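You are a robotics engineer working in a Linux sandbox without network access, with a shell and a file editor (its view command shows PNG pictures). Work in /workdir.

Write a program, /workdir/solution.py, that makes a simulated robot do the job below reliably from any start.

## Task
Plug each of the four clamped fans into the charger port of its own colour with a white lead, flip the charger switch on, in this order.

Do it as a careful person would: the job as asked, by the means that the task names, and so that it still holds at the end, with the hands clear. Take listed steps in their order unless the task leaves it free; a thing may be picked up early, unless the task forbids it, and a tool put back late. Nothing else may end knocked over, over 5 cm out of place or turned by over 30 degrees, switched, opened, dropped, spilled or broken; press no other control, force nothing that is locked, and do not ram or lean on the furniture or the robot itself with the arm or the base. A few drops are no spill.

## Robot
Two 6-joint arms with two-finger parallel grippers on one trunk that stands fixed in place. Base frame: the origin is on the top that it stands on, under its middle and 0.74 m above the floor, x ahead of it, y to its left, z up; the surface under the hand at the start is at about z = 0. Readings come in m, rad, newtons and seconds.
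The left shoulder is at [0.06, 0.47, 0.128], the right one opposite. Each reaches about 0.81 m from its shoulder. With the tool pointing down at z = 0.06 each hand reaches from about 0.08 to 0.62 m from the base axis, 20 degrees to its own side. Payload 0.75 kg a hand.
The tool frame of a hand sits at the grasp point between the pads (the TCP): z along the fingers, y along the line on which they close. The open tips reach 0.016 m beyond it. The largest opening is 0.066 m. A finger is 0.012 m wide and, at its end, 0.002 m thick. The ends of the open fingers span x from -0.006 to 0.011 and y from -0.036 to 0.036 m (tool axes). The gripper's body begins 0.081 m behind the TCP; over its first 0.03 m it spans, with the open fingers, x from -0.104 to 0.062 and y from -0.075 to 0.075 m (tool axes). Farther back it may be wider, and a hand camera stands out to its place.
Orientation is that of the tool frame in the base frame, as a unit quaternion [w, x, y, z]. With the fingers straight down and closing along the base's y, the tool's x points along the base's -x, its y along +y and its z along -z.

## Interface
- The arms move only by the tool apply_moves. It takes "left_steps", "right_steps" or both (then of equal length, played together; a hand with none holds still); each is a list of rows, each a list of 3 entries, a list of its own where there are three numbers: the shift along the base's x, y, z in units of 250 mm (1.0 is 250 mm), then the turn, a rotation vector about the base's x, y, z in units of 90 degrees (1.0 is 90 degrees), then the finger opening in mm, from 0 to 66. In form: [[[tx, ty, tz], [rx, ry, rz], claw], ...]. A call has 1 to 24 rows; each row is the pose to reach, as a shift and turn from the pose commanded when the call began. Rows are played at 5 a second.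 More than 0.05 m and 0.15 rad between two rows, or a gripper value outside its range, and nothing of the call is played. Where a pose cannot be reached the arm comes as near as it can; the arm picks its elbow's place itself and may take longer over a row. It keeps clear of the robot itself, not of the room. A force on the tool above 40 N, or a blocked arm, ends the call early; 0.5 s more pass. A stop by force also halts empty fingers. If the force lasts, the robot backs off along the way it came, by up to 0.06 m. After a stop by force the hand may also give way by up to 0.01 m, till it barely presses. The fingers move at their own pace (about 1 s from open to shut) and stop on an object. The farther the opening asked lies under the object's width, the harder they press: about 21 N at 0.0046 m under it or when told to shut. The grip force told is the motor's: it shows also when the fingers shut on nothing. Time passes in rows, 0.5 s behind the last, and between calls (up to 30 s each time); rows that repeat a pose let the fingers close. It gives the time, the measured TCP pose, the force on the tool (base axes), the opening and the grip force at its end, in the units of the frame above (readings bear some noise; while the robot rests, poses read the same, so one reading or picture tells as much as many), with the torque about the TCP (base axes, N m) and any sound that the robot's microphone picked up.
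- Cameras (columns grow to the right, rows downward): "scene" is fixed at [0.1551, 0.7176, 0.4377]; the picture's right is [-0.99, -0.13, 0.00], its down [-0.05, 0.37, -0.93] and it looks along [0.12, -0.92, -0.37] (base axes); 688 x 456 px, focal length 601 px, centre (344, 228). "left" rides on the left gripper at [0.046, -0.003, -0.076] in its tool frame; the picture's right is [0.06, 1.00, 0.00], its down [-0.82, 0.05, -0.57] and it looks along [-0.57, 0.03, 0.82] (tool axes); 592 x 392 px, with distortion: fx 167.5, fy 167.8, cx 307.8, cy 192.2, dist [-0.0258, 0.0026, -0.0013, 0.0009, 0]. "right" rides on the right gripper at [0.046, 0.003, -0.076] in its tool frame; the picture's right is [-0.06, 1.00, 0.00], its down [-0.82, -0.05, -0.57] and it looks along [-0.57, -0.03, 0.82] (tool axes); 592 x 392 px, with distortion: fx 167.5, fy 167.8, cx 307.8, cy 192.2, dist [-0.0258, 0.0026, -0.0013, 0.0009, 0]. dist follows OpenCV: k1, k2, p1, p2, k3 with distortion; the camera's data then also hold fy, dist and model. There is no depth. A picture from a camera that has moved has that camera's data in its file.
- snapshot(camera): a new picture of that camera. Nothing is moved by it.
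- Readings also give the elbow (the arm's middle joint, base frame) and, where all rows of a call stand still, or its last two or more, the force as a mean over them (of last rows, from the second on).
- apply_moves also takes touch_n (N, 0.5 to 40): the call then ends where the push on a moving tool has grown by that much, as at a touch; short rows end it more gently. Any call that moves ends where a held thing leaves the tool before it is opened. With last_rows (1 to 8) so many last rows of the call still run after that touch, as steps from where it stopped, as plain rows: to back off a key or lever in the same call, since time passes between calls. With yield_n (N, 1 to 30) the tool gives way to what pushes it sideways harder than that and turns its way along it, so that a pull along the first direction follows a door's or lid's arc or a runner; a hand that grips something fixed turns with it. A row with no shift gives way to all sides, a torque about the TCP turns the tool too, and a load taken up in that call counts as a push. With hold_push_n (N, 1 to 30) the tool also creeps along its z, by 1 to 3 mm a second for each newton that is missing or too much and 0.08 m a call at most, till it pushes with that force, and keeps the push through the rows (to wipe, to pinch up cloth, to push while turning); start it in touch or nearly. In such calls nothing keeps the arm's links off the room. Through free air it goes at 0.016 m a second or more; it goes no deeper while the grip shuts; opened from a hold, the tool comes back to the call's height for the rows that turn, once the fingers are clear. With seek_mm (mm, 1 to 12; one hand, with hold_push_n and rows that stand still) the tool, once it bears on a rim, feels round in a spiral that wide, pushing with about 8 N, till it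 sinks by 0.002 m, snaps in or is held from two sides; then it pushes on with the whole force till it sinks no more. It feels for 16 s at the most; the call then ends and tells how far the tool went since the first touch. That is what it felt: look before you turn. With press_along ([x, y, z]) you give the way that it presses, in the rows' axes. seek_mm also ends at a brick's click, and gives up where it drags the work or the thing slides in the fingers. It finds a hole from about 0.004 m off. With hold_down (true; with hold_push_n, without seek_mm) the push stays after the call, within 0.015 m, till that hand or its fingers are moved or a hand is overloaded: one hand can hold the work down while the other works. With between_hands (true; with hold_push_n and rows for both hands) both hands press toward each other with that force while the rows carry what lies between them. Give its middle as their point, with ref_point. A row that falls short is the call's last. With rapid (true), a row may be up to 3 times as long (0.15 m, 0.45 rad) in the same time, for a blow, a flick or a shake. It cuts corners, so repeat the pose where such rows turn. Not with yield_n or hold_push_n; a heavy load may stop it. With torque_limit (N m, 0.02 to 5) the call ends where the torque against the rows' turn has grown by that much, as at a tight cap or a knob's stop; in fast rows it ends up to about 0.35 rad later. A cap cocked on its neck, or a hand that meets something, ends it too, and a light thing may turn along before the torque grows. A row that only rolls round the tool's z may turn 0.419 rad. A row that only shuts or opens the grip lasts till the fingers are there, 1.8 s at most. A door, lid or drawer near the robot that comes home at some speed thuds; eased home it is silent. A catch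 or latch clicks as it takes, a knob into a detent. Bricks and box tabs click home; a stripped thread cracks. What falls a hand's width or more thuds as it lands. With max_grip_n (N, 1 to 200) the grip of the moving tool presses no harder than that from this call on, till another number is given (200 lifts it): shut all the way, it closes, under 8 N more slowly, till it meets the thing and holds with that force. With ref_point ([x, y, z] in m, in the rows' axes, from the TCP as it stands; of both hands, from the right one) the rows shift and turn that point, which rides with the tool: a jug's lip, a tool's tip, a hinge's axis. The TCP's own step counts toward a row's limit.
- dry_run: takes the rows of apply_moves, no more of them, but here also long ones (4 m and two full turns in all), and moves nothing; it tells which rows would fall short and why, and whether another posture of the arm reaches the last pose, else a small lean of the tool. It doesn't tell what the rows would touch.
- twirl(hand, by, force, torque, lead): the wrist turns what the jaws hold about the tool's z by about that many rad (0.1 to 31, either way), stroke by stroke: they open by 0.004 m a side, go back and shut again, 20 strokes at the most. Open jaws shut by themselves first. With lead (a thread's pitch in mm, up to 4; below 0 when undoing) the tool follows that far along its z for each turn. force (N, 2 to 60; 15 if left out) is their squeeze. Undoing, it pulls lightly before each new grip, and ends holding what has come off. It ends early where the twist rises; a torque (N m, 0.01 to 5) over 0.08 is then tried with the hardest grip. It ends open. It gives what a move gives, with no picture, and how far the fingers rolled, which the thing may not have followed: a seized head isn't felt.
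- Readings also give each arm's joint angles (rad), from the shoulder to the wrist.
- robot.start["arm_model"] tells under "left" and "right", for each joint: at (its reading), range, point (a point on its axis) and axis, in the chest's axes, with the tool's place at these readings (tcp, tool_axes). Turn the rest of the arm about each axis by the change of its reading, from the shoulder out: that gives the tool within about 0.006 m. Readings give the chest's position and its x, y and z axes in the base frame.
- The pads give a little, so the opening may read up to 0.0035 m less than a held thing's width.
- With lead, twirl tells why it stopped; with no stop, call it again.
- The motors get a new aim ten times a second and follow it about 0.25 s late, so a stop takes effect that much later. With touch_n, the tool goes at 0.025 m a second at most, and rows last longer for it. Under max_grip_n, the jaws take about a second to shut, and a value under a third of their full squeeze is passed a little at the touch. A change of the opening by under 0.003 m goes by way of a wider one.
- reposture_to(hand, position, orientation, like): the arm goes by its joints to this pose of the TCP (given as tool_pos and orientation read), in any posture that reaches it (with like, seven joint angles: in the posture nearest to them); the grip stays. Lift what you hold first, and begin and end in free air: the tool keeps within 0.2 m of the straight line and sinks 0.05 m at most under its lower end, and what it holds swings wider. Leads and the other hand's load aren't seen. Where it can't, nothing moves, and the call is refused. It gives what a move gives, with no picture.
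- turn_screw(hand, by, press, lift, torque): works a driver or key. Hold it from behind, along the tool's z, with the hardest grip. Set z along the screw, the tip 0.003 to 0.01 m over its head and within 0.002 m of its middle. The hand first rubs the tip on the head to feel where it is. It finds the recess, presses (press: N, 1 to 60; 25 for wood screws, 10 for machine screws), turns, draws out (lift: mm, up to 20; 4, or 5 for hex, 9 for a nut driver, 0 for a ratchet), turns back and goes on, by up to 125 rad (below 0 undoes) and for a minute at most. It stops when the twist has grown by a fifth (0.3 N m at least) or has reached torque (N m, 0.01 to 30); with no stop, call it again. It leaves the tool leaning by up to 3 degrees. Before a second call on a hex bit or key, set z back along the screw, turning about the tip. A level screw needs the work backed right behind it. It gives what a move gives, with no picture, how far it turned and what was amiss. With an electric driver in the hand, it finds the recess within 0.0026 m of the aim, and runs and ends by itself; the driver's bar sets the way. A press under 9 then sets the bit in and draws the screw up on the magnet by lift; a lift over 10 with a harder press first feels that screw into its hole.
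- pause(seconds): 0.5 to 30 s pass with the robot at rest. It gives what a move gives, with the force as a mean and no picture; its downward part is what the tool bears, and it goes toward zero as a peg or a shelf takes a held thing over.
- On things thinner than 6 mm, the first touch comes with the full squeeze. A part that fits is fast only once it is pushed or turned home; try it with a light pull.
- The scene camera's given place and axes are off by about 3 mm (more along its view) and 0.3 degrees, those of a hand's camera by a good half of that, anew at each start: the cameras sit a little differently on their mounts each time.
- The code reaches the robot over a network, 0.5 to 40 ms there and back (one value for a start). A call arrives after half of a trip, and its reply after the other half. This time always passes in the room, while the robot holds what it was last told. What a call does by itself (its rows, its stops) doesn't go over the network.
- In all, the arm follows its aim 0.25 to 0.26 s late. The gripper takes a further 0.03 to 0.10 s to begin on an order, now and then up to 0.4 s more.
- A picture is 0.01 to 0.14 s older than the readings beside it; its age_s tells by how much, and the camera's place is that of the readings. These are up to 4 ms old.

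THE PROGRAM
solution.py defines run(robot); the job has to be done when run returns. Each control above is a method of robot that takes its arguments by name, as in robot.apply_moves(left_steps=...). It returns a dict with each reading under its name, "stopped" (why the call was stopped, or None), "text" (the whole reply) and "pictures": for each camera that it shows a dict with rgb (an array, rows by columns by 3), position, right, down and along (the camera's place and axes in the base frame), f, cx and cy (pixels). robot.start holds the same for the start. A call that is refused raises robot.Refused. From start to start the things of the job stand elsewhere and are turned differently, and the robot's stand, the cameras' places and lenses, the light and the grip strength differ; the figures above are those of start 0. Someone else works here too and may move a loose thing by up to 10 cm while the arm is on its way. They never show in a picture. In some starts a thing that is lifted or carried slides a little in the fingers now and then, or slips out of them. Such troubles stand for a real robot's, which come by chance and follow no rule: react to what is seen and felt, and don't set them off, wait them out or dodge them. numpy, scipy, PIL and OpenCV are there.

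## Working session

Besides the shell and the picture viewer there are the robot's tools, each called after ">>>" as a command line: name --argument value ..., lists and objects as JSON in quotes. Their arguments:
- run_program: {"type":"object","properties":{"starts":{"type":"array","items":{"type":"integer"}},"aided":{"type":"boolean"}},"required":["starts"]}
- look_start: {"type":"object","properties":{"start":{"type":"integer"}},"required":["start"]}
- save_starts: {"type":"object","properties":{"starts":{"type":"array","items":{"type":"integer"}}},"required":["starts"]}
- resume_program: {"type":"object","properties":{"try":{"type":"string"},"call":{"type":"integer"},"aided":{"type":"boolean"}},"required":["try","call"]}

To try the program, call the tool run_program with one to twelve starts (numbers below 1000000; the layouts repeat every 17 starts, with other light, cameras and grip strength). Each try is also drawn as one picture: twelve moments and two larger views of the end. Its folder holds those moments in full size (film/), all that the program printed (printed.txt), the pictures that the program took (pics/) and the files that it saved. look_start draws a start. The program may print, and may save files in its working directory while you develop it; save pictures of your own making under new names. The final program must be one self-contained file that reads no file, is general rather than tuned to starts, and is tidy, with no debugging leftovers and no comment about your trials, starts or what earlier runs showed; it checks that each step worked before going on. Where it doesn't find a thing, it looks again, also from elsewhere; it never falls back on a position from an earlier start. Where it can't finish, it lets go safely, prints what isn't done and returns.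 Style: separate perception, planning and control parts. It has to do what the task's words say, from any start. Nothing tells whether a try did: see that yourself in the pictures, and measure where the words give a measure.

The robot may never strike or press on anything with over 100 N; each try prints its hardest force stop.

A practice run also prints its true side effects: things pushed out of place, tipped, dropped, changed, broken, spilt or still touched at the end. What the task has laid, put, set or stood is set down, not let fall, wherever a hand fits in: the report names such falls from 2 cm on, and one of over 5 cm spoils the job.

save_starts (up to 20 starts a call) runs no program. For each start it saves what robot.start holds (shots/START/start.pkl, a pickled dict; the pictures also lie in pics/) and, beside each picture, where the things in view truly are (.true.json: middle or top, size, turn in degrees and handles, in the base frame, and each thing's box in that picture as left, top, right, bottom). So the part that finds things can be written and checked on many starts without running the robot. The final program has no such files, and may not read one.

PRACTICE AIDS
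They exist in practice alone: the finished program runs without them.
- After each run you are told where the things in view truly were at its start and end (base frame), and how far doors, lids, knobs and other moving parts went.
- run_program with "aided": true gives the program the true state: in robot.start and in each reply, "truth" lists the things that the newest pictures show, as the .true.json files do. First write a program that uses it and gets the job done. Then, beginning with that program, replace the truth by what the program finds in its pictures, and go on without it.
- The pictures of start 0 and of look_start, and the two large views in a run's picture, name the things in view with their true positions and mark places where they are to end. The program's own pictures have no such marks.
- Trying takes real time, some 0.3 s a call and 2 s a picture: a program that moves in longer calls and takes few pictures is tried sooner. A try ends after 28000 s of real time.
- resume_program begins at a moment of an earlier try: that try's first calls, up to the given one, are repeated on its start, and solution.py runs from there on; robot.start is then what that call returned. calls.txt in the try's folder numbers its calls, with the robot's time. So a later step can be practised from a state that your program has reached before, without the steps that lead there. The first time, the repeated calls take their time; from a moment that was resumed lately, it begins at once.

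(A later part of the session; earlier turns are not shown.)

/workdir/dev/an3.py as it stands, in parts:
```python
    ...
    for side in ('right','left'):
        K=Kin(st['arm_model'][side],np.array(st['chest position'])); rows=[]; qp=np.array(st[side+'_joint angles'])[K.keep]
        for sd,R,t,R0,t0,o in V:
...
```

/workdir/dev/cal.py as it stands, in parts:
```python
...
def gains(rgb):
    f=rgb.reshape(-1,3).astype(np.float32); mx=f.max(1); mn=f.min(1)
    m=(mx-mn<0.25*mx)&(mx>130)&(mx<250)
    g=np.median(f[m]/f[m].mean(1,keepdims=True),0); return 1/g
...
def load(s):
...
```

View /workdir/view/a.png

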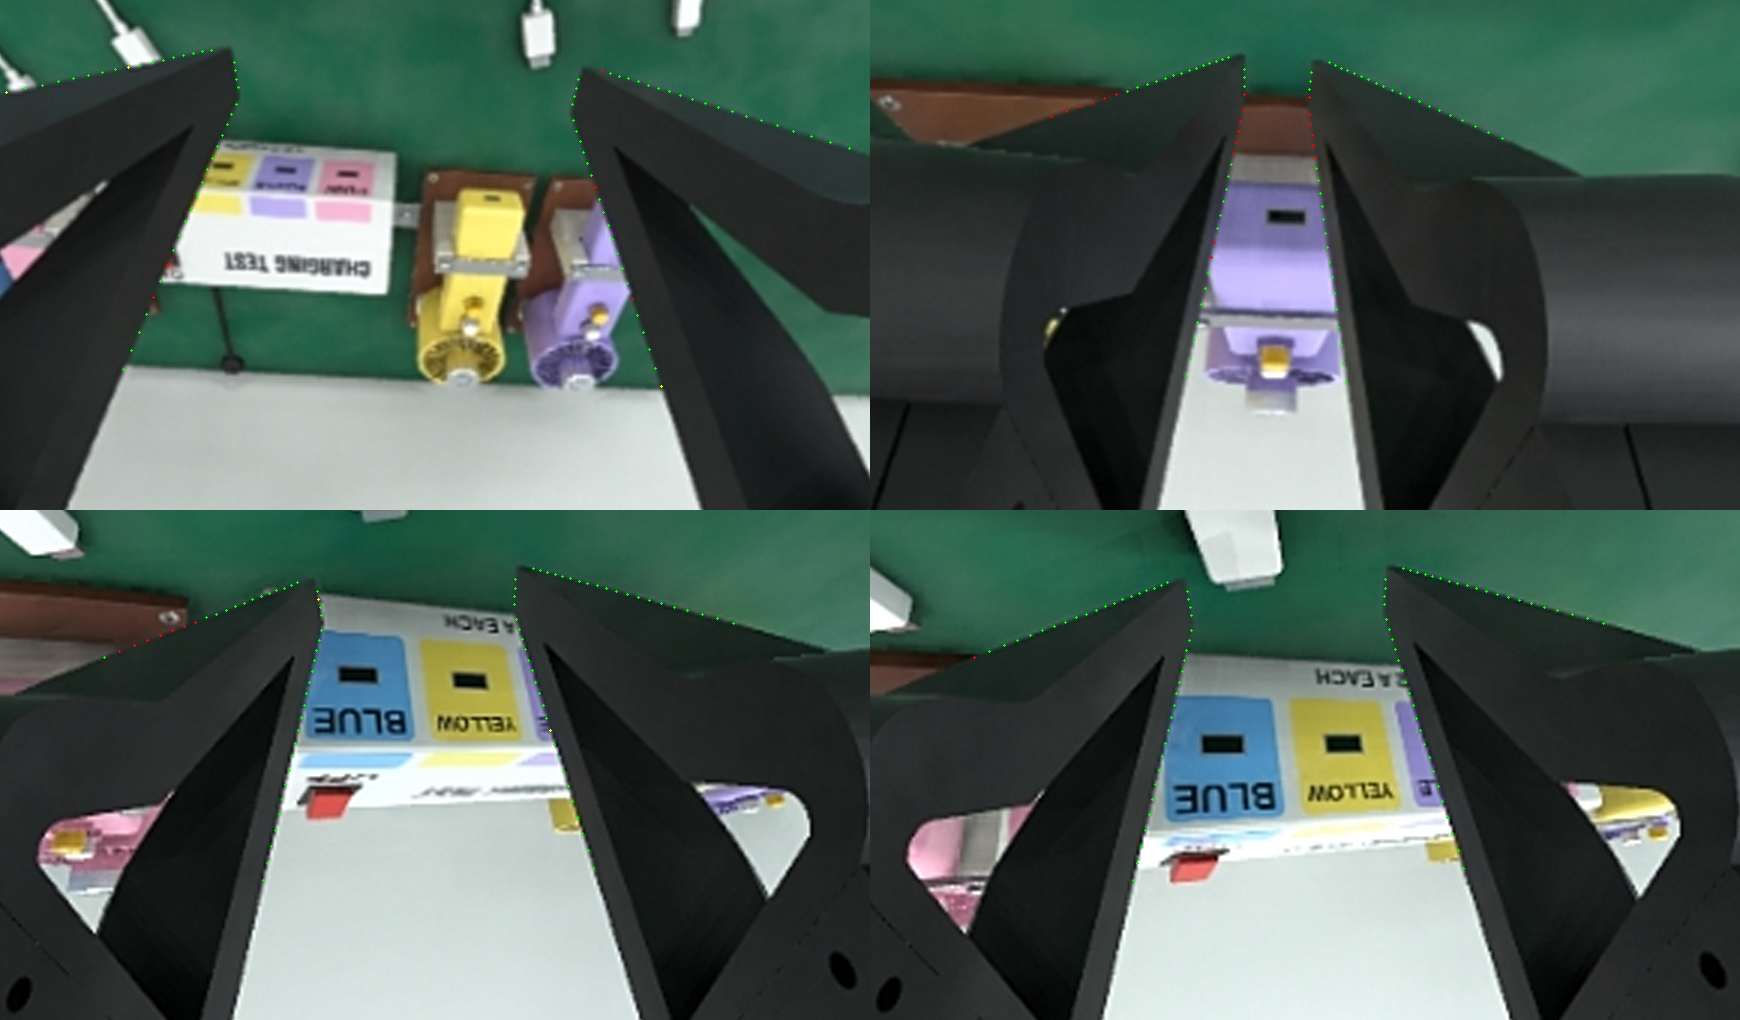

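```bash
cd /workdir
mkdir -p src; cat > src/00_head.py <<'E'
"""Plug each clamped fan into the charger port of its colour, then switch the charger on.

The hand cameras are fitted to the known shapes of the charger and the fans. That tells where
these stand and calibrates both arms, which then put in one plug after another under sight.
"""
from collections import namedtuple
from dataclasses import dataclass
from itertools import permutations, product

import cv2
import numpy as np
from scipy import ndimage

MM = 0.001
SIDES = ("left", "right")


class Trouble(Exception):
    """A step did not work; the message says what was seen or felt."""


# ======================================================================================
# Geometry
# ======================================================================================

def pose(turn=None, at=(0.0, 0.0, 0.0)):
    out = np.eye(4)
    if turn is not None:
        out[:3, :3] = turn
    out[:3, 3] = at
    return out


def rotation(vector):
    return cv2.Rodrigues(np.asarray(vector, float))[0]


def rotation_vector(turn):
    return cv2.Rodrigues(np.ascontiguousarray(turn))[0].ravel()


def nearest_rotation(matrix):
    left, _, right = np.linalg.svd(matrix)
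    return left @ right


def from_quaternion(quaternion):
    w, axis = quaternion[0], np.asarray(quaternion[1:], float)
    size = np.linalg.norm(axis)
    return rotation(axis / max(size, 1e-12) * 2 * np.arctan2(size, w))


def shift(x=0.0, y=0.0, z=0.0):
    return pose(at=(x, y, z))


def twist(vector):
    """The pose made of a shift (first three numbers) and a rotation vector (last three)."""
    return pose(rotation(vector[3:]), vector[:3])


def untwist(placed):
    return np.r_[placed[:3, 3], rotation_vector(placed[:3, :3])]


def on_table(x, y, heading, z=0.0):
    return pose(rotation((0, 0, heading)), (x, y, z))


def inverse(placed):
    return pose(placed[:3, :3].T, -placed[:3, :3].T @ placed[:3, 3])


def carry(placed, points):
    return np.asarray(points, float) @ placed[:3, :3].T + placed[:3, 3]


def gap(target, start):
    """Shift and rotation vector, in base axes, that take one pose to another."""
    return np.r_[target[:3, 3] - start[:3, 3], rotation_vector(target[:3, :3] @ start[:3, :3].T)]


def heading_of(placed):
    return np.arctan2(placed[1, 0], placed[0, 0])


def wrap(angle):
    return (angle + np.pi) % (2 * np.pi) - np.pi


def unit(vectors):
    return vectors / (np.linalg.norm(vectors, axis=-1, keepdims=True) + 1e-12)


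def hand_pose(at, heading=0.0, lean=0.0):
    """The tool pointing down, leaned so that the fingers point towards the heading."""
    down = np.diag([-1.0, 1.0, -1.0])
    return pose(rotation((0, 0, heading)) @ rotation((0, -lean, 0)) @ down, at)


class Kinematics:
    """One arm's joints, from the model that the robot gives."""

    def __init__(self, model, chest):
        self.used = [k for k, axis in enumerate(model["axis"]) if np.linalg.norm(axis) > 0.5]
        self.zero = np.array(model["at"])[self.used]
        self.limits = np.array(model["range"])[self.used]
        self.points = carry(chest, np.array(model["point"])[self.used])
        self.axes = unit(np.array(model["axis"])[self.used]) @ chest[:3, :3].T
        self.tool = chest @ pose(nearest_rotation(np.array(model["tool_axes"]).T), model["tcp"])

    def _links(self, joints):
        links = [np.eye(4)]
        for axis, point, angle in zip(self.axes, self.points, joints - self.zero):
            turn = rotation(axis * angle)
            links.append(links[-1] @ pose(turn, point - turn @ point))
        return np.array(links)

    def forward(self, joints):
        return self._links(joints)[-1] @ self.tool

    def jacobian(self, joints):
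        links = self._links(joints)
        tool = links[-1] @ self.tool
        axes = np.einsum("kij,kj->ki", links[:-1, :3, :3], self.axes)
        return np.vstack([np.cross(axes, tool[:3, 3] - self._pivots(links)).T, axes.T]), tool

    def _pivots(self, links):
        return np.einsum("kij,kj->ki", links[:-1, :3, :3], self.points) + links[:-1, :3, 3]

    def pivots(self, joints):
        return self._pivots(self._links(joints))

    def solve(self, target, near):
        """Joint angles for a tool pose, found from a nearby posture, and whether they reach it."""
        joints = np.array(near, float)
        for _ in range(40):
            jacobian, tool = self.jacobian(joints)
            miss = gap(target, tool)
            if np.abs(miss).max() < 1e-6:
                return joints, True
            step = np.linalg.solve(jacobian.T @ jacobian + 1e-5 * np.eye(6), jacobian.T @ miss)
            joints = np.clip(joints + step * min(1.0, 0.4 / np.abs(step).max()), *self.limits.T)
        return joints, False
E
cat > src/10_shapes.py <<'E'


# ======================================================================================
# Perception: what the things look like
# ======================================================================================

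GREEN, WHITE, PINK, PURPLE, YELLOW, BLUE, BROWN, RED, HOLE, BLACK = (1 << k for k in range(10))
COLOURS = {"pink": PINK, "purple": PURPLE, "yellow": YELLOW, "blue": BLUE}
COLOURED = PINK | PURPLE | YELLOW | BLUE

# A straight edge: its ends, a way that leads out of the thing, the radius of its rounding,
# and the colours that may be seen on its inner and outer side.
Edge = namedtuple("Edge", "start end outward radius inside outside")


class Block:
    """A box with rounded edges; what shows of it is its outline."""

    def __init__(self, low, high, radius, inside, outside):
        self.low, self.high = (np.array(low) + radius) * MM, (np.array(high) - radius) * MM
        self.look = radius * MM, inside, outside

    def edges(self, eye):
        for along, first, second in product(range(3), (-1, 1), (-1, 1)):
            i, j = (along + 1) % 3, (along + 2) % 3
            outward = np.zeros(3)
            outward[[i, j]] = first, second
            start = np.where(outward > 0, self.high, self.low)
            facing = outward * (eye - start) > 0
            if facing[i] != facing[j]:
                end = start.copy()
                start[along], end[along] = self.low[along] + 0.7 * MM, self.high[along] - 0.7 * MM
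                yield Edge(start, end, outward, *self.look)


class Patch:
    """A rectangle on a face, given by its middle and two half sides (first x second: outward)."""

    def __init__(self, middle, first, second, inside, outside, corner):
        self.middle, self.first, self.second = (np.array(v) * MM for v in (middle, first, second))
        self.look = 0.0, inside, outside
        self.corner = corner * MM

    def edges(self, eye):
        if unit(eye - self.middle) @ unit(np.cross(self.first, self.second)) < 0.15:
            return
        for sign, (out, along) in product((-1, 1), permutations((self.first, self.second))):
            along = along - unit(along) * self.corner
            middle = self.middle + sign * out
            yield Edge(middle - along, middle + along, sign * out, *self.look)


class Line:
    """An edge that shows from wherever it is looked at."""

    def __init__(self, start, end, outward, inside, outside):
        self.edge = Edge(np.array(start) * MM, np.array(end) * MM, np.array(outward, float),
                         0.0, inside, outside)

    def edges(self, eye):
        yield self.edge


# Sizes in mm. The charger and a fan have their origin on the table under the middle of the face
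# with the sockets, x into that face, z up. A plug has it in the middle of its body, x to its tip.
CHARGER_HALF_WIDTH, CHARGER_DEPTH, CHARGER_HEIGHT = 95.15, 90.4, 59.6
PORT_PLACES, PORT_HEIGHT, PORT_HALF = (63.0, 21.0, -21.0, -63.0), 32.4, (6.55, 2.8)
FAN_SOCKET_HEIGHT, FAN_SOCKET_HALF = 48.9, (4.8, 1.7)
FAN_HALF_WIDTH, FAN_HANDLE_TOP, PLATE_HALF_WIDTH = 21.25, 61.4, 41.8
PLUG_HALF_LENGTH, SLEEVE_LENGTH, CABLE_RADIUS = 13.0, 7.0, 1.8

PlugKind = namedtuple("PlugKind", "name half_width half_height blade blade_half")
WIDE = PlugKind("wide", 8.5, 4.85, 9.0, (6.0, 2.25))
NARROW = PlugKind("narrow", 6.5, 4.35, 7.0, (4.2, 1.3))


def charger_shape(port_colours):
    shape = [Block((0, -CHARGER_HALF_WIDTH, 0), (CHARGER_DEPTH, CHARGER_HALF_WIDTH, CHARGER_HEIGHT),
                   3.0, WHITE, GREEN | BROWN)]
    for y, name in zip(PORT_PLACES, port_colours):
        colour = COLOURS[name]
        shape += [
            Patch((0, y, 36.0), (0, 0, 19.6), (0, 18.0, 0), colour, WHITE, 3.0),
            Patch((0, y, PORT_HEIGHT), (0, 0, PORT_HALF[1]), (0, PORT_HALF[0], 0), HOLE, colour, 1.0),
            Patch((9.8, y, CHARGER_HEIGHT), (8.15, 0, 0), (0, 17.9, 0), colour, WHITE, 2.0)]
    return shape


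def fan_shape(name):
    colour = COLOURS[name]
    return [
        Patch((0, 0, FAN_SOCKET_HEIGHT), (0, 0, FAN_SOCKET_HALF[1]), (0, FAN_SOCKET_HALF[0], 0),
              HOLE, colour, 0.7),
        Block((0, -FAN_HALF_WIDTH, 36.9), (45, FAN_HALF_WIDTH, FAN_HANDLE_TOP), 5.4,
              colour, GREEN | BROWN | WHITE),
        Block((12.3, -PLATE_HALF_WIDTH, 0), (199, PLATE_HALF_WIDTH, 5.8), 0.0, BROWN, GREEN),
        Line((40.2, -28, 5.8), (40.2, 28, 5.8), (0, 0, -1), WHITE, BROWN)]


def plug_shape(kind, behind=GREEN):
    half = np.array([PLUG_HALF_LENGTH, kind.half_width, kind.half_height])
    return [Block(-half, half, 1.15, WHITE, behind)]


FINGER_TIP_REAR, FINGER_TIP_FRONT = (7.3, 0.0, 16.9), (-1.5, 0.0, 16.8)


def finger_shape(opening):
    """The fingers' outline near their tips, in the tool frame."""
    shape = []
    for side in (-1, 1):
        for start, end, outward in ((FINGER_TIP_REAR, FINGER_TIP_FRONT, (0, -1, 0.3)),
                                    (FINGER_TIP_FRONT, (-20.07, 5.12, -34.31), (-1, -1, 0)),
                                    ((8.35, 2.29, 16.13), (16.48, 20.19, -24.83), (1, 0, 0.3))):
            mirror, apart = np.array([1, side, 1]), np.array([0, side * opening / MM / 2, 0])
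            shape.append(Line(start * mirror + apart, end * mirror + apart, outward * mirror,
                              BLACK, GREEN | WHITE | COLOURED))
    return shape
E
cat > src/20_picture.py <<'E'


# ======================================================================================
# Perception: pictures
# ======================================================================================

def white_balance(rgb):
    """Channel gains that make the bright, pale parts of a picture grey."""
    pixels = rgb.reshape(-1, 3).astype(np.float32)
    most, least = pixels.max(1), pixels.min(1)
    pale = pixels[(most - least < 0.27 * most) & (most > 110) & (most < 250)]
    if len(pale) < 200:
        return np.ones(3, np.float32)
    return 1 / np.median(pale / pale.mean(1, keepdims=True), axis=0)


def name_colours(image):
    """For each pixel, the set of colours (as bits) that it may have."""
    hue, sat, val = cv2.split(cv2.cvtColor(cv2.GaussianBlur(image, (0, 0), 0.6) / 255,
                                           cv2.COLOR_RGB2HSV))
    tests = {
        GREEN: (hue > 110) & (hue < 178) & (sat > 0.14) & (val > 0.1),
        WHITE: (sat < 0.16) & (val > 0.3),
        PINK: (hue > 310) & (hue < 356) & (sat > 0.16) & (sat < 0.6) & (val > 0.28),
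        PURPLE: (hue > 235) & (hue < 290) & (sat > 0.16) & (val > 0.25),
        YELLOW: (hue > 42) & (hue < 72) & (sat > 0.3) & (val > 0.28),
        BLUE: (hue > 188) & (hue < 222) & (sat > 0.28) & (val > 0.25),
        BROWN: ((hue < 38) | (hue > 352)) & (sat > 0.22) & (val < 0.6) & (val > 0.08),
        RED: ((hue < 14) | (hue > 348)) & (sat > 0.58) & (val > 0.35),
        HOLE: val < 0.6 * cv2.dilate(val, np.ones((9, 9))),
        BLACK: (val < 0.3) & (sat < 0.45)}
    names = np.zeros(hue.shape, np.int16)
    for colour, passed in tests.items():
        names[passed] |= colour
    return names


# Model points (in the thing's own frame) matched to edges in a picture: where each edge was
# found, its normal in the picture, and how many points were looked for.
Matches = namedtuple("Matches", "points pixels normals tried")


class Picture:
    """One picture, with the camera's pose as read and as it is believed to be."""

    def __init__(self, data, gains):
        self.image = data["rgb"].astype(np.float32) * gains.astype(np.float32)
        self.colours = name_colours(self.image)
        self.read_pose = pose(nearest_rotation(np.c_[data["right"], data["down"], data["along"]]),
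                              data["position"])
        self.pose = self.read_pose
        self.focal = np.array([data["f"], data.get("fy", data["f"])], float)
        self.centre = np.array([data["cx"], data["cy"]], float)
        self.distortion = np.array(data.get("dist", np.zeros(5)), float)
        self.size = np.array(self.colours.shape[::-1])

    def depth(self, points):
        return (points - self.pose[:3, 3]) @ self.pose[:3, 2]

    def project(self, points):
        local = (points - self.pose[:3, 3]) @ self.pose[:3, :3]
        flat = np.clip(local[..., :2] / np.maximum(local[..., 2:], 1e-4), -3, 3)
        x, y = flat[..., 0], flat[..., 1]
        k1, k2, p1, p2, k3 = self.distortion
        r2 = x * x + y * y
        scale = 1 + r2 * (k1 + r2 * (k2 + r2 * k3))
        return np.stack([x * scale + 2 * p1 * x * y + p2 * (r2 + 2 * x * x),
                         y * scale + p1 * (r2 + 2 * y * y) + 2 * p2 * x * y], -1) * self.focal + self.centre

    def inside(self, points, border=4):
        pixels = self.project(points)
        return (self.depth(points) > 0.02) & (pixels > border).all(-1) & (pixels < self.size - 1 - border).all(-1)

    def on_plane(self, pixels, height):
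        """Where the rays through these pixels meet a level plane."""
        matrix = np.array([[self.focal[0], 0, self.centre[0]], [0, self.focal[1], self.centre[1]], [0, 0, 1]])
        flat = cv2.undistortPoints(np.array(pixels, float).reshape(-1, 1, 2), matrix, self.distortion)[:, 0]
        rays = np.c_[flat, np.ones(len(flat))] @ self.pose[:3, :3].T
        return self.pose[:3, 3] + rays * ((height - self.pose[2, 3]) / np.minimum(rays[:, 2:], -1e-6))

    def sample(self, layer, points, smooth=cv2.INTER_NEAREST):
        """A layer's values where a 2-D array of points shows; 0 outside the picture."""
        pixels = np.where(self.inside(points, 0)[..., None], self.project(points), -9).astype(np.float32)
        return cv2.remap(layer, pixels[..., 0], pixels[..., 1], smooth)

    def slopes(self, points, normals):
        """How fast each point's image crosses its edge as the point moves (pixels per metre)."""
        here = self.project(points)
        return np.stack([((self.project(points + step) - here) * normals).sum(1) / 1e-5
                         for step in 1e-5 * np.eye(3)], 1)

    def match(self, shape, placed, reach, spacing=2.5):
        """Look for a shape's edges within `reach` pixels of where it is expected."""
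        eye = carry(inverse(placed), self.pose[:3, 3])
        edges = [edge for part in shape for edge in part.edges(eye)]
        if not edges:
            return Matches(np.zeros((0, 3)), np.zeros((0, 2)), np.zeros((0, 2)), 0)
        start, end, outward, radius, inside, outside = map(np.array, zip(*edges))
        lengths = np.linalg.norm(self.project(carry(placed, start)) - self.project(carry(placed, end)), axis=1)
        counts = np.clip(lengths / spacing, 1, 30).astype(int)
        which = np.repeat(np.arange(len(edges)), counts)
        part = np.concatenate([(np.arange(count) + 0.5) / count for count in counts])
        along = (end - start)[which]
        points = start[which] + along * part[:, None]
        across = unit(np.cross(along, points - eye))
        across *= np.sign((across * outward[which]).sum(1))[:, None]
        points = points + across * radius[which, None]

        pixels = self.project(carry(placed, points))
        tangent = unit(self.project(carry(placed, points + 0.01 * along)) - pixels)
        normals = np.c_[tangent[:, 1], -tangent[:, 0]]
        outwards = self.project(carry(placed, points + 1e-4 * across)) - pixels
        normals *= np.sign((outwards * normals).sum(1))[:, None]
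        offsets, found = self._find_steps(pixels, normals, inside[which], outside[which], reach)
        shown = self.inside(carry(placed, points))
        found &= shown
        return Matches(points[found], (pixels + normals * offsets[:, None])[found], normals[found], shown.sum())

    def _find_steps(self, pixels, normals, inside, outside, reach):
        """Along each normal, the sharpest nearby step from the inner to the outer colour."""
        offsets = np.arange(-reach - 3, reach + 3.01, 0.5)
        lines = (pixels[:, None] + normals[:, None] * offsets[None, :, None]).astype(np.float32)
        values = cv2.remap(self.image, lines[..., 0], lines[..., 1], cv2.INTER_CUBIC)
        names = cv2.remap(self.colours, lines[..., 0], lines[..., 1], cv2.INTER_NEAREST)
        steep = np.zeros(names.shape)
        steep[:, 2:-2] = np.linalg.norm(values[:, 4:] - values[:, :-4], axis=2)

        def moved(rows, by):
            return rows[..., 6 + by:len(offsets) - 6 + by]

        before, here, after = moved(steep, -1), moved(steep, 0), moved(steep, 1)
        fits = (moved(names, -2) | moved(names, -3) | moved(names, -4)) & inside[:, None] > 0
        fits &= (moved(names, 3) | moved(names, 4) | moved(names, 5)) & outside[:, None] > 0
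        fits &= (here >= before) & (here > after) & (here > 12)
        score = fits * here * np.exp(-(moved(offsets, 0) / reach) ** 2)
        best = np.arange(len(score)), score.argmax(1)
        bend = np.minimum(before[best] - 2 * here[best] + after[best], -1e-6)
        fine = np.clip(0.25 * (before[best] - after[best]) / bend, -0.25, 0.25)
        return moved(offsets, 0)[best[1]] + fine, score[best] > 0

    def misses(self, matches, placed):
        """For each match, how far (pixels) the found edge lies beyond the model's."""
        return ((matches.pixels - self.project(carry(placed, matches.points))) * matches.normals).sum(1)


def edge_weights(misses, reach):
    """Weights (1 / pixels squared) that let stray matches count for little."""
    scale = max(0.4, reach / 5)
    return 1 / (1 + (misses / scale) ** 2) / (1.5 * scale) ** 2


def narrowing(reach):
    """Search ranges, in pixels, from a given one down to the finest."""
    ranges = []
    while reach > 2.6:
        ranges.append(round(reach * 2) / 2)
        reach *= 0.6
    return ranges + [2.0, 2.0]


# A fitted pose, the share of the looked-for edge points that agree with it, and their number.
Fit = namedtuple("Fit", "pose share count")


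def fit_pose(picture, shape, expected, spread, reach, start=None):
    """Fit a shape to a picture; `spread` is the doubt in its pose, in its own axes."""
    stiffness = np.diag(1 / np.asarray(spread, float) ** 2)
    change = np.zeros(6) if start is None else untwist(inverse(expected) @ start)
    for now in narrowing(reach):
        matches = picture.match(shape, expected @ twist(change), now, spacing=1.5)
        for _ in range(3):
            placed = expected @ twist(change)
            misses = picture.misses(matches, placed)
            slopes = picture.slopes(carry(placed, matches.points), matches.normals) @ expected[:3, :3]
            rows = np.c_[slopes, np.cross(matches.points @ rotation(change[3:]).T, slopes)]
            weighted = rows.T * edge_weights(misses, now)
            change = change + np.linalg.solve(weighted @ rows + stiffness, weighted @ misses - stiffness @ change)
    placed = expected @ twist(change)
    good = int((np.abs(picture.misses(matches, placed)) < 0.8).sum())
    return Fit(placed, good / max(matches.tried, 1), good)
E
cat > src/30_map.py <<'E'


# ======================================================================================
# Perception: where the fixed things stand, and where the hands truly are
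# ======================================================================================

class Calibration:
    """A Kalman filter over the arms' errors and the places of the charger and the fans.

    An arm's error is an offset of its foot, of each joint and of its hand, and a small rest that
    changes with the posture.
    """

    FOOT, JOINTS, HAND, REST = (slice(6 * k, 6 * k + 6) for k in range(4))
    ARM_SPREAD = np.repeat([5 * MM, 0.012, 0.03, 0.045, 1.5 * MM, 0.01, 0.3 * MM, 0.0025], 3)
    THINGS = ("charger", *COLOURS)

    def __init__(self, kinematics):
        self.kinematics = kinematics
        self.index = {side: np.arange(24) + 24 * k for k, side in enumerate(SIDES)}
        self.index.update({name: np.arange(3) + 48 + 3 * k for k, name in enumerate(self.THINGS)})
        self.state = np.zeros(48 + 3 * len(self.THINGS))
        self.mounts = {}
        self.shapes = {}
        self.last_joints = {}
        self.forget()

    def forget(self):
        """Drop what the pictures have told, but keep the best guess as a place to start from."""
        self.mean = np.r_[np.zeros(48), self.state[48:]]
        spread = np.r_[self.ARM_SPREAD, self.ARM_SPREAD, np.tile([0.04, 0.04, 0.2], len(self.THINGS))]
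        self.covariance = np.diag(spread ** 2)

    def add(self, name, shape, place):
        self.shapes[name] = shape
        self.state[self.index[name]] = self.mean[self.index[name]] = place

    def thing(self, name):
        return on_table(*self.state[self.index[name]])

    def doubt(self, name):
        """How well a thing's place is known against the charger's, in metres."""
        both = np.r_[self.index[name][:2], self.index["charger"][:2]]
        apart = np.array([[1, 0, -1, 0], [0, 1, 0, -1]])
        return np.sqrt(np.trace(apart @ self.covariance[np.ix_(both, both)] @ apart.T))

    def _foot(self, side, errors):
        shoulder = shift(*self.kinematics[side].points[1])
        return shoulder @ twist(errors[self.FOOT]) @ inverse(shoulder)

    def _hand(self, side, joints, errors):
        return (self._foot(side, errors) @ self.kinematics[side].forward(joints + errors[self.JOINTS])
                @ twist(errors[self.HAND] + errors[self.REST]))

    def hand(self, side, joints):
        """Where the hand truly is at these joint readings."""
        return self._hand(side, joints, self.state[self.index[side]])

    def joints(self, side, target, near):
        """The joint readings at which the hand truly has this pose, and whether there are any."""
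        errors = self.state[self.index[side]]
        plain = inverse(self._foot(side, errors)) @ target @ inverse(twist(errors[self.HAND] + errors[self.REST]))
        joints, reached = self.kinematics[side].solve(plain, near + errors[self.JOINTS])
        return joints - errors[self.JOINTS], reached

    def _camera(self, picture):
        """Set the picture's pose from the state; give how each of the arm's errors moves it."""
        errors, mount = self.state[self.index[picture.side]], self.mounts[picture.side]
        picture.hand = self._hand(picture.side, picture.joints, errors)
        picture.pose = picture.hand @ mount
        return np.array([gap(self._hand(picture.side, picture.joints, errors + step) @ mount, picture.pose)
                         for step in 1e-4 * np.eye(24)]).T / 1e-4

    def place(self, picture):
        picture.hand = self.hand(picture.side, picture.joints)
        picture.pose = picture.hand @ self.mounts[picture.side]

    def _rows(self, picture, camera, name, matches):
        """The misses of a thing's matches and how they depend on the state."""
        placed = self.thing(name)
        points = carry(placed, matches.points)
        slopes = picture.slopes(points, matches.normals)
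        rows = np.zeros((len(points), len(self.state)))
        rows[:, self.index[picture.side]] = np.c_[-slopes, np.cross(slopes, points - picture.pose[:3, 3])] @ camera
        rows[:, self.index[name]] = np.c_[slopes[:, :2], np.cross(points - placed[:3, 3], slopes)[:, 2]]
        return picture.misses(matches, placed), rows

    def _age(self, picture):
        """Let the posture-bound rest fade by how far the arm has moved since its last picture."""
        moved = np.abs(picture.joints - self.last_joints.get(picture.side, picture.joints)).max()
        self.last_joints[picture.side] = picture.joints
        kept = 0.95 * np.exp(-moved / 0.4)
        rest = self.index[picture.side][self.REST]
        self.state[rest] *= kept
        self.mean[rest] *= kept
        self.covariance[rest, :] *= kept
        self.covariance[:, rest] *= kept
        self.covariance[rest, rest] += (1 - kept ** 2) * self.ARM_SPREAD[self.REST] ** 2

    def _settle(self, picture, matched, reach, prior, steps):
        for _ in range(steps):
            camera = self._camera(picture)
            misses, rows = map(np.concatenate, zip(*(self._rows(picture, camera, name, matches)
                                                     for name, matches in matched.items())))
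            weighted = rows.T * edge_weights(misses, reach)
            information = prior + weighted @ rows
            self.state = self.state + np.linalg.solve(
                information, weighted @ misses + prior @ (self.mean - self.state))
        return information, misses

    def learn(self, picture, reach=3.0, sightings=None):
        """Take in a picture and set its pose. Give the number of edge points that agreed.

        `sightings` are rough matches that tell which thing is which before the edges are sought.
        """
        self._age(picture)
        before, prior = self.state.copy(), np.linalg.inv(self.covariance)
        if sightings:
            self._settle(picture, sightings, 25.0, prior, 5)
        for now in narrowing(reach):
            self.place(picture)
            matched = {name: picture.match(shape, self.thing(name), now) for name, shape in self.shapes.items()}
            information, misses = self._settle(picture, matched, now, prior, 2)
        good = int((np.abs(misses) < 0.8).sum())
        picture.surprise = (self.state - self.mean) @ prior @ (self.state - self.mean)
        if good < 25 or good < 0.55 * len(misses) or picture.surprise > 120:
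            self.state, good = before, 0
        else:
            self.mean, self.covariance = self.state.copy(), np.linalg.inv(information)
        self.place(picture)
        return good


def camera_mount(pictures, nominal):
    """Where a camera truly sits on its hand, from the fingers' outline in its pictures."""
    found = []
    for picture in pictures:
        kept, picture.pose = picture.pose, nominal
        fit = fit_pose(picture, finger_shape(picture.opening), np.eye(4), [2 * MM] * 3 + [0.003] * 3, 10)
        picture.pose = kept
        if fit.count >= 60:
            found.append(untwist(fit.pose))
    if not found:
        raise Trouble("the fingers don't show in the hand camera's pictures")
    return inverse(twist(np.median(found, axis=0))) @ nominal
E
cat > dev/t_map.py <<'E'
import sys,pickle,time
exec(open('/workdir/src/00_head.py').read()+open('/workdir/src/10_shapes.py').read()+open('/workdir/src/20_picture.py').read()+open('/workdir/src/30_map.py').read())
np.set_printoptions(suppress=True,linewidth=200)
for s in (1,13):
    L=pickle.load(open(f'/workdir/runs/005_start{s}/log.pkl','rb')); st=pickle.load(open(f'/workdir/runs/005_start{s}/start.pkl','rb'))
    chest=pose(nearest_rotation(np.array(st['chest axes']).T),st['chest position'])
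    kin={sd:Kinematics(st['arm_model'][sd],chest) for sd in SIDES}; C=Calibration(kin)
    sw=[t for t in st['truth'] if 'switch' in t['name']][0]['centre']; X=sw[0]-0.0555; Y=sw[1]+0.063
    C.add('charger',charger_shape(list(COLOURS)),(X,Y,0))
    for n,d in (('purple',.255),('yellow',.16),('pink',-.16),('blue',-.255)): C.add(n,fan_shape(n),(X,Y+d,0))
    G={sd:white_balance(st['pictures'][sd]['rgb']) for sd in SIDES}
    nom={sd:inverse(pose(from_quaternion(st[sd+'_orientation']),st[sd+'_tool_pos']))@Picture(st['pictures'][sd],G[sd]).read_pose for sd in SIDES}
    P=[]
    for o,sn,sd,_ in L:
        if sd=='scene': continue
        p=Picture(sn['pictures'][sd],G[sd]); p.side=sd; p.opening=o[sd+'_width']
        p.joints=kin[sd].solve(p.read_pose@inverse(nom[sd]),np.array(o[sd+'_joint angles'])[kin[sd].used])[0]; P.append(p)
    for sd in SIDES: C.mounts[sd]=camera_mount([p for p in P if p.side==sd][:4],nom[sd]); print(sd,(untwist(C.mounts[sd]@inverse(nom[sd]))*1000).round(1))
    for k,p in enumerate(P):
        C.place(p); h=p.hand; t=time.time(); g=C.learn(p,20 if k in (0,1,17,18) else 5)
        print(s,k,p.side,g,'surprise',round(p.surprise,1),(gap(p.hand,h)*[1e3,1e3,1e3,57.3,57.3,57.3]).round(2),round(time.time()-t,2))
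    print((C.state[48:].reshape(5,3)*1000).round(1))
E
export OMP_NUM_THREADS=1 OPENBLAS_NUM_THREADS=1; python3 dev/t_map.py
```

```text
left [ 1.7  1.9 -1.5 -2.4  0.7 -0.8]
right [ 0.2  1.7 -0.3  0.  -1.1  0.6]
1 0 right 329 surprise 3.2 [-12.06  -4.19   3.72  -0.64   4.     0.32] 0.3
1 1 right 296 surprise 18.1 [ 3.34 -7.02 -1.74  0.4  -0.13  1.  ] 0.27
1 2 right 375 surprise 2.7 [-0.5   0.76 -0.5   0.08  0.11 -0.03] 0.21
1 3 right 511 surprise 4.6 [ 0.56 -0.21 -0.34 -0.1  -0.11 -0.39] 0.2
1 4 right 430 surprise 1.4 [ 0.61 -0.37 -0.11  0.07  0.15 -0.08] 0.18
1 5 right 382 surprise 2.8 [-0.34 -0.86 -0.32 -0.26  0.16  0.01] 0.2
1 6 right 278 surprise 0.7 [-0.32 -0.21 -0.11  0.11 -0.02 -0.02] 0.19
1 7 right 145 surprise 0.8 [ 0.4  -0.23  0.02  0.11  0.    0.  ] 0.18
1 8 right 207 surprise 2.4 [-0.12 -0.31 -0.05 -0.05  0.04 -0.04] 0.19
1 9 right 259 surprise 1.2 [ 0.1   0.08  0.09 -0.02 -0.06 -0.09] 0.19
1 10 right 349 surprise 3.5 [ 0.03  0.46  0.01 -0.   -0.06  0.03] 0.19
1 11 right 148 surprise 1.3 [ 0.12 -0.12 -0.1  -0.    0.13  0.08] 0.19
1 12 right 352 surprise 1.6 [ 0.03 -0.3  -0.21  0.08  0.05 -0.06] 0.17
1 13 right 307 surprise 1.2 [ 0.16 -0.03 -0.09  0.05 -0.02 -0.03] 0.19
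1 14 right 302 surprise 0.6 [-0.27  0.08  0.09 -0.01  0.03  0.02] 0.25
1 15 right 327 surprise 2.0 [-0.09 -0.23  0.04  0.02  0.1   0.06] 0.28
1 16 right 182 surprise 0.4 [ 0.03  0.26  0.13  0.01 -0.07 -0.05] 0.21
1 17 left 388 surprise 5.6 [ 0.01 -3.48 -0.49  2.04 -2.1  -0.52] 0.29
1 18 left 448 surprise 3.5 [-2.69 -1.03  0.25 -0.36 -0.33 -0.05] 0.28
1 19 left 495 surprise 1.0 [-0.19  0.15  0.23 -0.06 -0.01  0.01] 0.18
1 20 left 264 surprise 0.6 [ 0.27 -0.46 -0.02  0.    0.04  0.01] 0.17
1 21 left 338 surprise 1.6 [-0.22 -0.18 -0.31  0.12  0.2   0.09] 0.18
1 22 left 386 surprise 3.1 [-0.3   0.65 -0.05 -0.09 -0.1  -0.15] 0.18
1 23 left 155 surprise 2.6 [ 0.61 -0.88 -0.06  0.12  0.06  0.03] 0.17
1 24 left 323 surprise 1.5 [ 0.03  0.33 -0.05 -0.04 -0.01 -0.07] 0.2
1 25 left 284 surprise 0.5 [-0.5  -0.01  0.21  0.01 -0.02  0.1 ] 0.18
1 26 left 256 surprise 1.2 [-0.01 -0.38 -0.11  0.1   0.07 -0.01] 0.19
1 27 left 437 surprise 0.7 [-0.27  0.13  0.08 -0.08 -0.06 -0.01] 0.21
1 28 left 267 surprise 0.6 [ 0.09 -0.04 -0.07  0.02  0.06 -0.06] 0.26
[[ 440.8 -132.8  -11.4]
 [ 438.8 -292.7  -12.3]
 [ 443.6  122.1  -13.8]
 [ 442.6   27.2  -11.9]
 [ 437.7 -387.7  -13.8]]
left [ 0.1 -1.2 -0.4 -0.7 -0.6 -1.7]
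right [ 0.4  1.6 -2.8  1.6  0.4 -1.1]
13 0 right 350 surprise 0.5 [-0.24  5.69  0.9   1.8  -0.26  0.42] 0.32
13 1 right 302 surprise 14.6 [ 0.04 -3.77 -1.22  0.32 -0.07  0.58] 0.32
13 2 right 380 surprise 3.1 [-0.32 -0.85 -0.37 -0.14 -0.01  0.05] 0.21
13 3 right 478 surprise 3.6 [ 0.57 -0.15 -0.2  -0.1  -0.01 -0.25] 0.2
13 4 right 432 surprise 2.9 [ 0.9  -0.17  0.43 -0.08  0.08  0.01] 0.19
13 5 right 458 surprise 1.5 [ 0.18  0.28  0.03 -0.17  0.14  0.04] 0.19
13 6 right 365 surprise 0.7 [-0.02 -0.24 -0.11  0.01 -0.13 -0.01] 0.18
13 7 right 155 surprise 0.6 [-0.   -0.25 -0.13 -0.04  0.13 -0.06] 0.17
13 8 right 297 surprise 0.8 [ 0.31 -0.07  0.06 -0.04 -0.06 -0.01] 0.19
13 9 right 201 surprise 0.6 [-0.15 -0.07  0.01  0.02 -0.06 -0.06] 0.18
13 10 right 262 surprise 0.5 [-0.18  0.25 -0.02 -0.03 -0.01  0.04] 0.18
13 11 right 171 surprise 1.0 [-0.22  0.05  0.01 -0.01  0.09  0.11] 0.16
13 12 right 336 surprise 1.2 [-0.3   0.17  0.09  0.05 -0.03 -0.04] 0.19
13 13 right 307 surprise 2.2 [ 0.18  0.11 -0.22 -0.02  0.05 -0.01] 0.21
13 14 right 247 surprise 1.6 [-0.7   0.5   0.34  0.01 -0.01  0.12] 0.18
13 15 right 321 surprise 0.2 [-0.02  0.14 -0.16 -0.02 -0.01  0.06] 0.13
13 16 right 226 surprise 0.2 [-0.01  0.13  0.01 -0.01  0.04  0.03] 0.14
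13 17 left 143 surprise 7.3 [-1.03 15.56  6.47  1.98  2.89 -1.87] 0.24
13 18 left 259 surprise 57.3 [ 12.03 -12.66   3.64   0.6   -1.53  -3.66] 0.28
13 19 left 332 surprise 90.7 [-10.58   0.05  -2.88  -0.09  -1.71   0.57] 0.21
13 20 left 252 surprise 70.9 [ 1.57 -5.1  -1.33  0.17 -1.04 -0.38] 0.23
13 21 left 300 surprise 21.4 [-2.05  1.77  0.42  0.11 -0.79  0.03] 0.19
13 22 left 256 surprise 8.0 [ 1.16 -0.77  0.02  0.18 -0.03 -0.2 ] 0.19
13 23 left 127 surprise 7.3 [ 1.32 -1.13  0.67  0.22 -0.22  0.19] 0.17
13 24 left 160 surprise 5.4 [-0.17 -0.72 -0.45 -0.08  0.17 -0.28] 0.17
13 25 left 301 surprise 10.8 [ 0.12 -1.13 -0.88  0.04 -0.31 -0.02] 0.18
13 26 left 404 surprise 14.7 [-0.81 -0.07  0.55  0.02 -0.43  0.12] 0.18
13 27 left 204 surprise 3.3 [ 0.23  0.41 -0.18  0.1   0.11 -0.01] 0.21
[[ 448.2 -176.7    2.8]
 [ 448.4 -336.6    2.1]
 [ 447.3   77.9    0.1]
 [ 447.6  -16.9    3.1]
 [ 448.7 -431.6    1.7]]
```

```bash
cd /workdir; ls -la . src dev runs
```

```text
.:
total 44
drwxr-xr-x  9 agent agent 4096 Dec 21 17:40 .
drwxr-xr-x 22 root  root  4096 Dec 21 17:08 ..
drwxr-xr-x  3 agent agent 4096 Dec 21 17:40 dev
drwxr-xr-x  2 agent agent 4096 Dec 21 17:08 pics
drwxr-xr-x 11 agent agent 4096 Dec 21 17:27 runs
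drwxr-xr-x 19 agent agent 4096 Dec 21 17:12 shots
-rw-r--r--  1 agent agent  858 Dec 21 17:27 solution.py
drwxr-xr-x  2 agent agent 4096 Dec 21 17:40 src
drwxr-xr-x  3 agent agent 4096 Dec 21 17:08 start0
drwxr-xr-x  2 agent agent 4096 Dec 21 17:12 view

dev:
total 756
drwxr-xr-x 3 agent agent   4096 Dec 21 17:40 .
drwxr-xr-x 9 agent agent   4096 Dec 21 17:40 ..
drwxr-xr-x 2 agent agent   4096 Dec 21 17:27 __pycache__
-rw-r--r-- 1 agent agent    672 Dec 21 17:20 an1.py
-rw-r--r-- 1 agent agent   1086 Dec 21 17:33 an2.py
-rw-r--r-- 1 agent agent   2164 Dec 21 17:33 an3.py
-rw-r--r-- 1 agent agent 697306 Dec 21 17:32 ba.pkl
-rw-r--r-- 1 agent agent   3079 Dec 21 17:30 ba.py
-rw-r--r-- 1 agent agent   8324 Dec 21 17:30 cal.py
-rw-r--r-- 1 agent agent    365 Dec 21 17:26 col.py
-rw-r--r-- 1 agent agent   3957 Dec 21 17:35 fing.py
-rw-r--r-- 1 agent agent   4381 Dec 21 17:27 lib0.py
-rw-r--r-- 1 agent agent    626 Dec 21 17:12 mont.py
-rw-r--r-- 1 agent agent    628 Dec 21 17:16 show.py
-rw-r--r-- 1 agent agent   1776 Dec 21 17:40 t_map.py
-rw-r--r-- 1 agent agent   2440 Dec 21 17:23 tri.py

runs:
total 44
drwxr-xr-x 11 agent agent 4096 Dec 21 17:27 .
drwxr-xr-x  9 agent agent 4096 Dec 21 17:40 ..
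drwxr-xr-x  4 agent agent 4096 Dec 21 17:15 002_start0
drwxr-xr-x  4 agent agent 4096 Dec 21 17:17 003_start0
drwxr-xr-x  4 agent agent 4096 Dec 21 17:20 004_start0
drwxr-xr-x  4 agent agent 4096 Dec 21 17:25 005_start0
drwxr-xr-x  4 agent agent 4096 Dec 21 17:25 005_start1
drwxr-xr-x  4 agent agent 4096 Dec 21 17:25 005_start12
drwxr-xr-x  4 agent agent 4096 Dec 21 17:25 005_start13
drwxr-xr-x  4 agent agent 4096 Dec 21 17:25 005_start7
drwxr-xr-x  4 agent agent 4096 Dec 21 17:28 006_start0

src:
total 44
drwxr-xr-x 2 agent agent 4096 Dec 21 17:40 .
drwxr-xr-x 9 agent agent 4096 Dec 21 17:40 ..
-rw-r--r-- 1 agent agent 4711 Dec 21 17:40 00_head.py
-rw-r--r-- 1 agent agent 5336 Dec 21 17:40 10_shapes.py
-rw-r--r-- 1 agent agent 9537 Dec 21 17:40 20_picture.py
-rw-r--r-- 1 agent agent 7185 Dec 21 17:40 30_map.py
```

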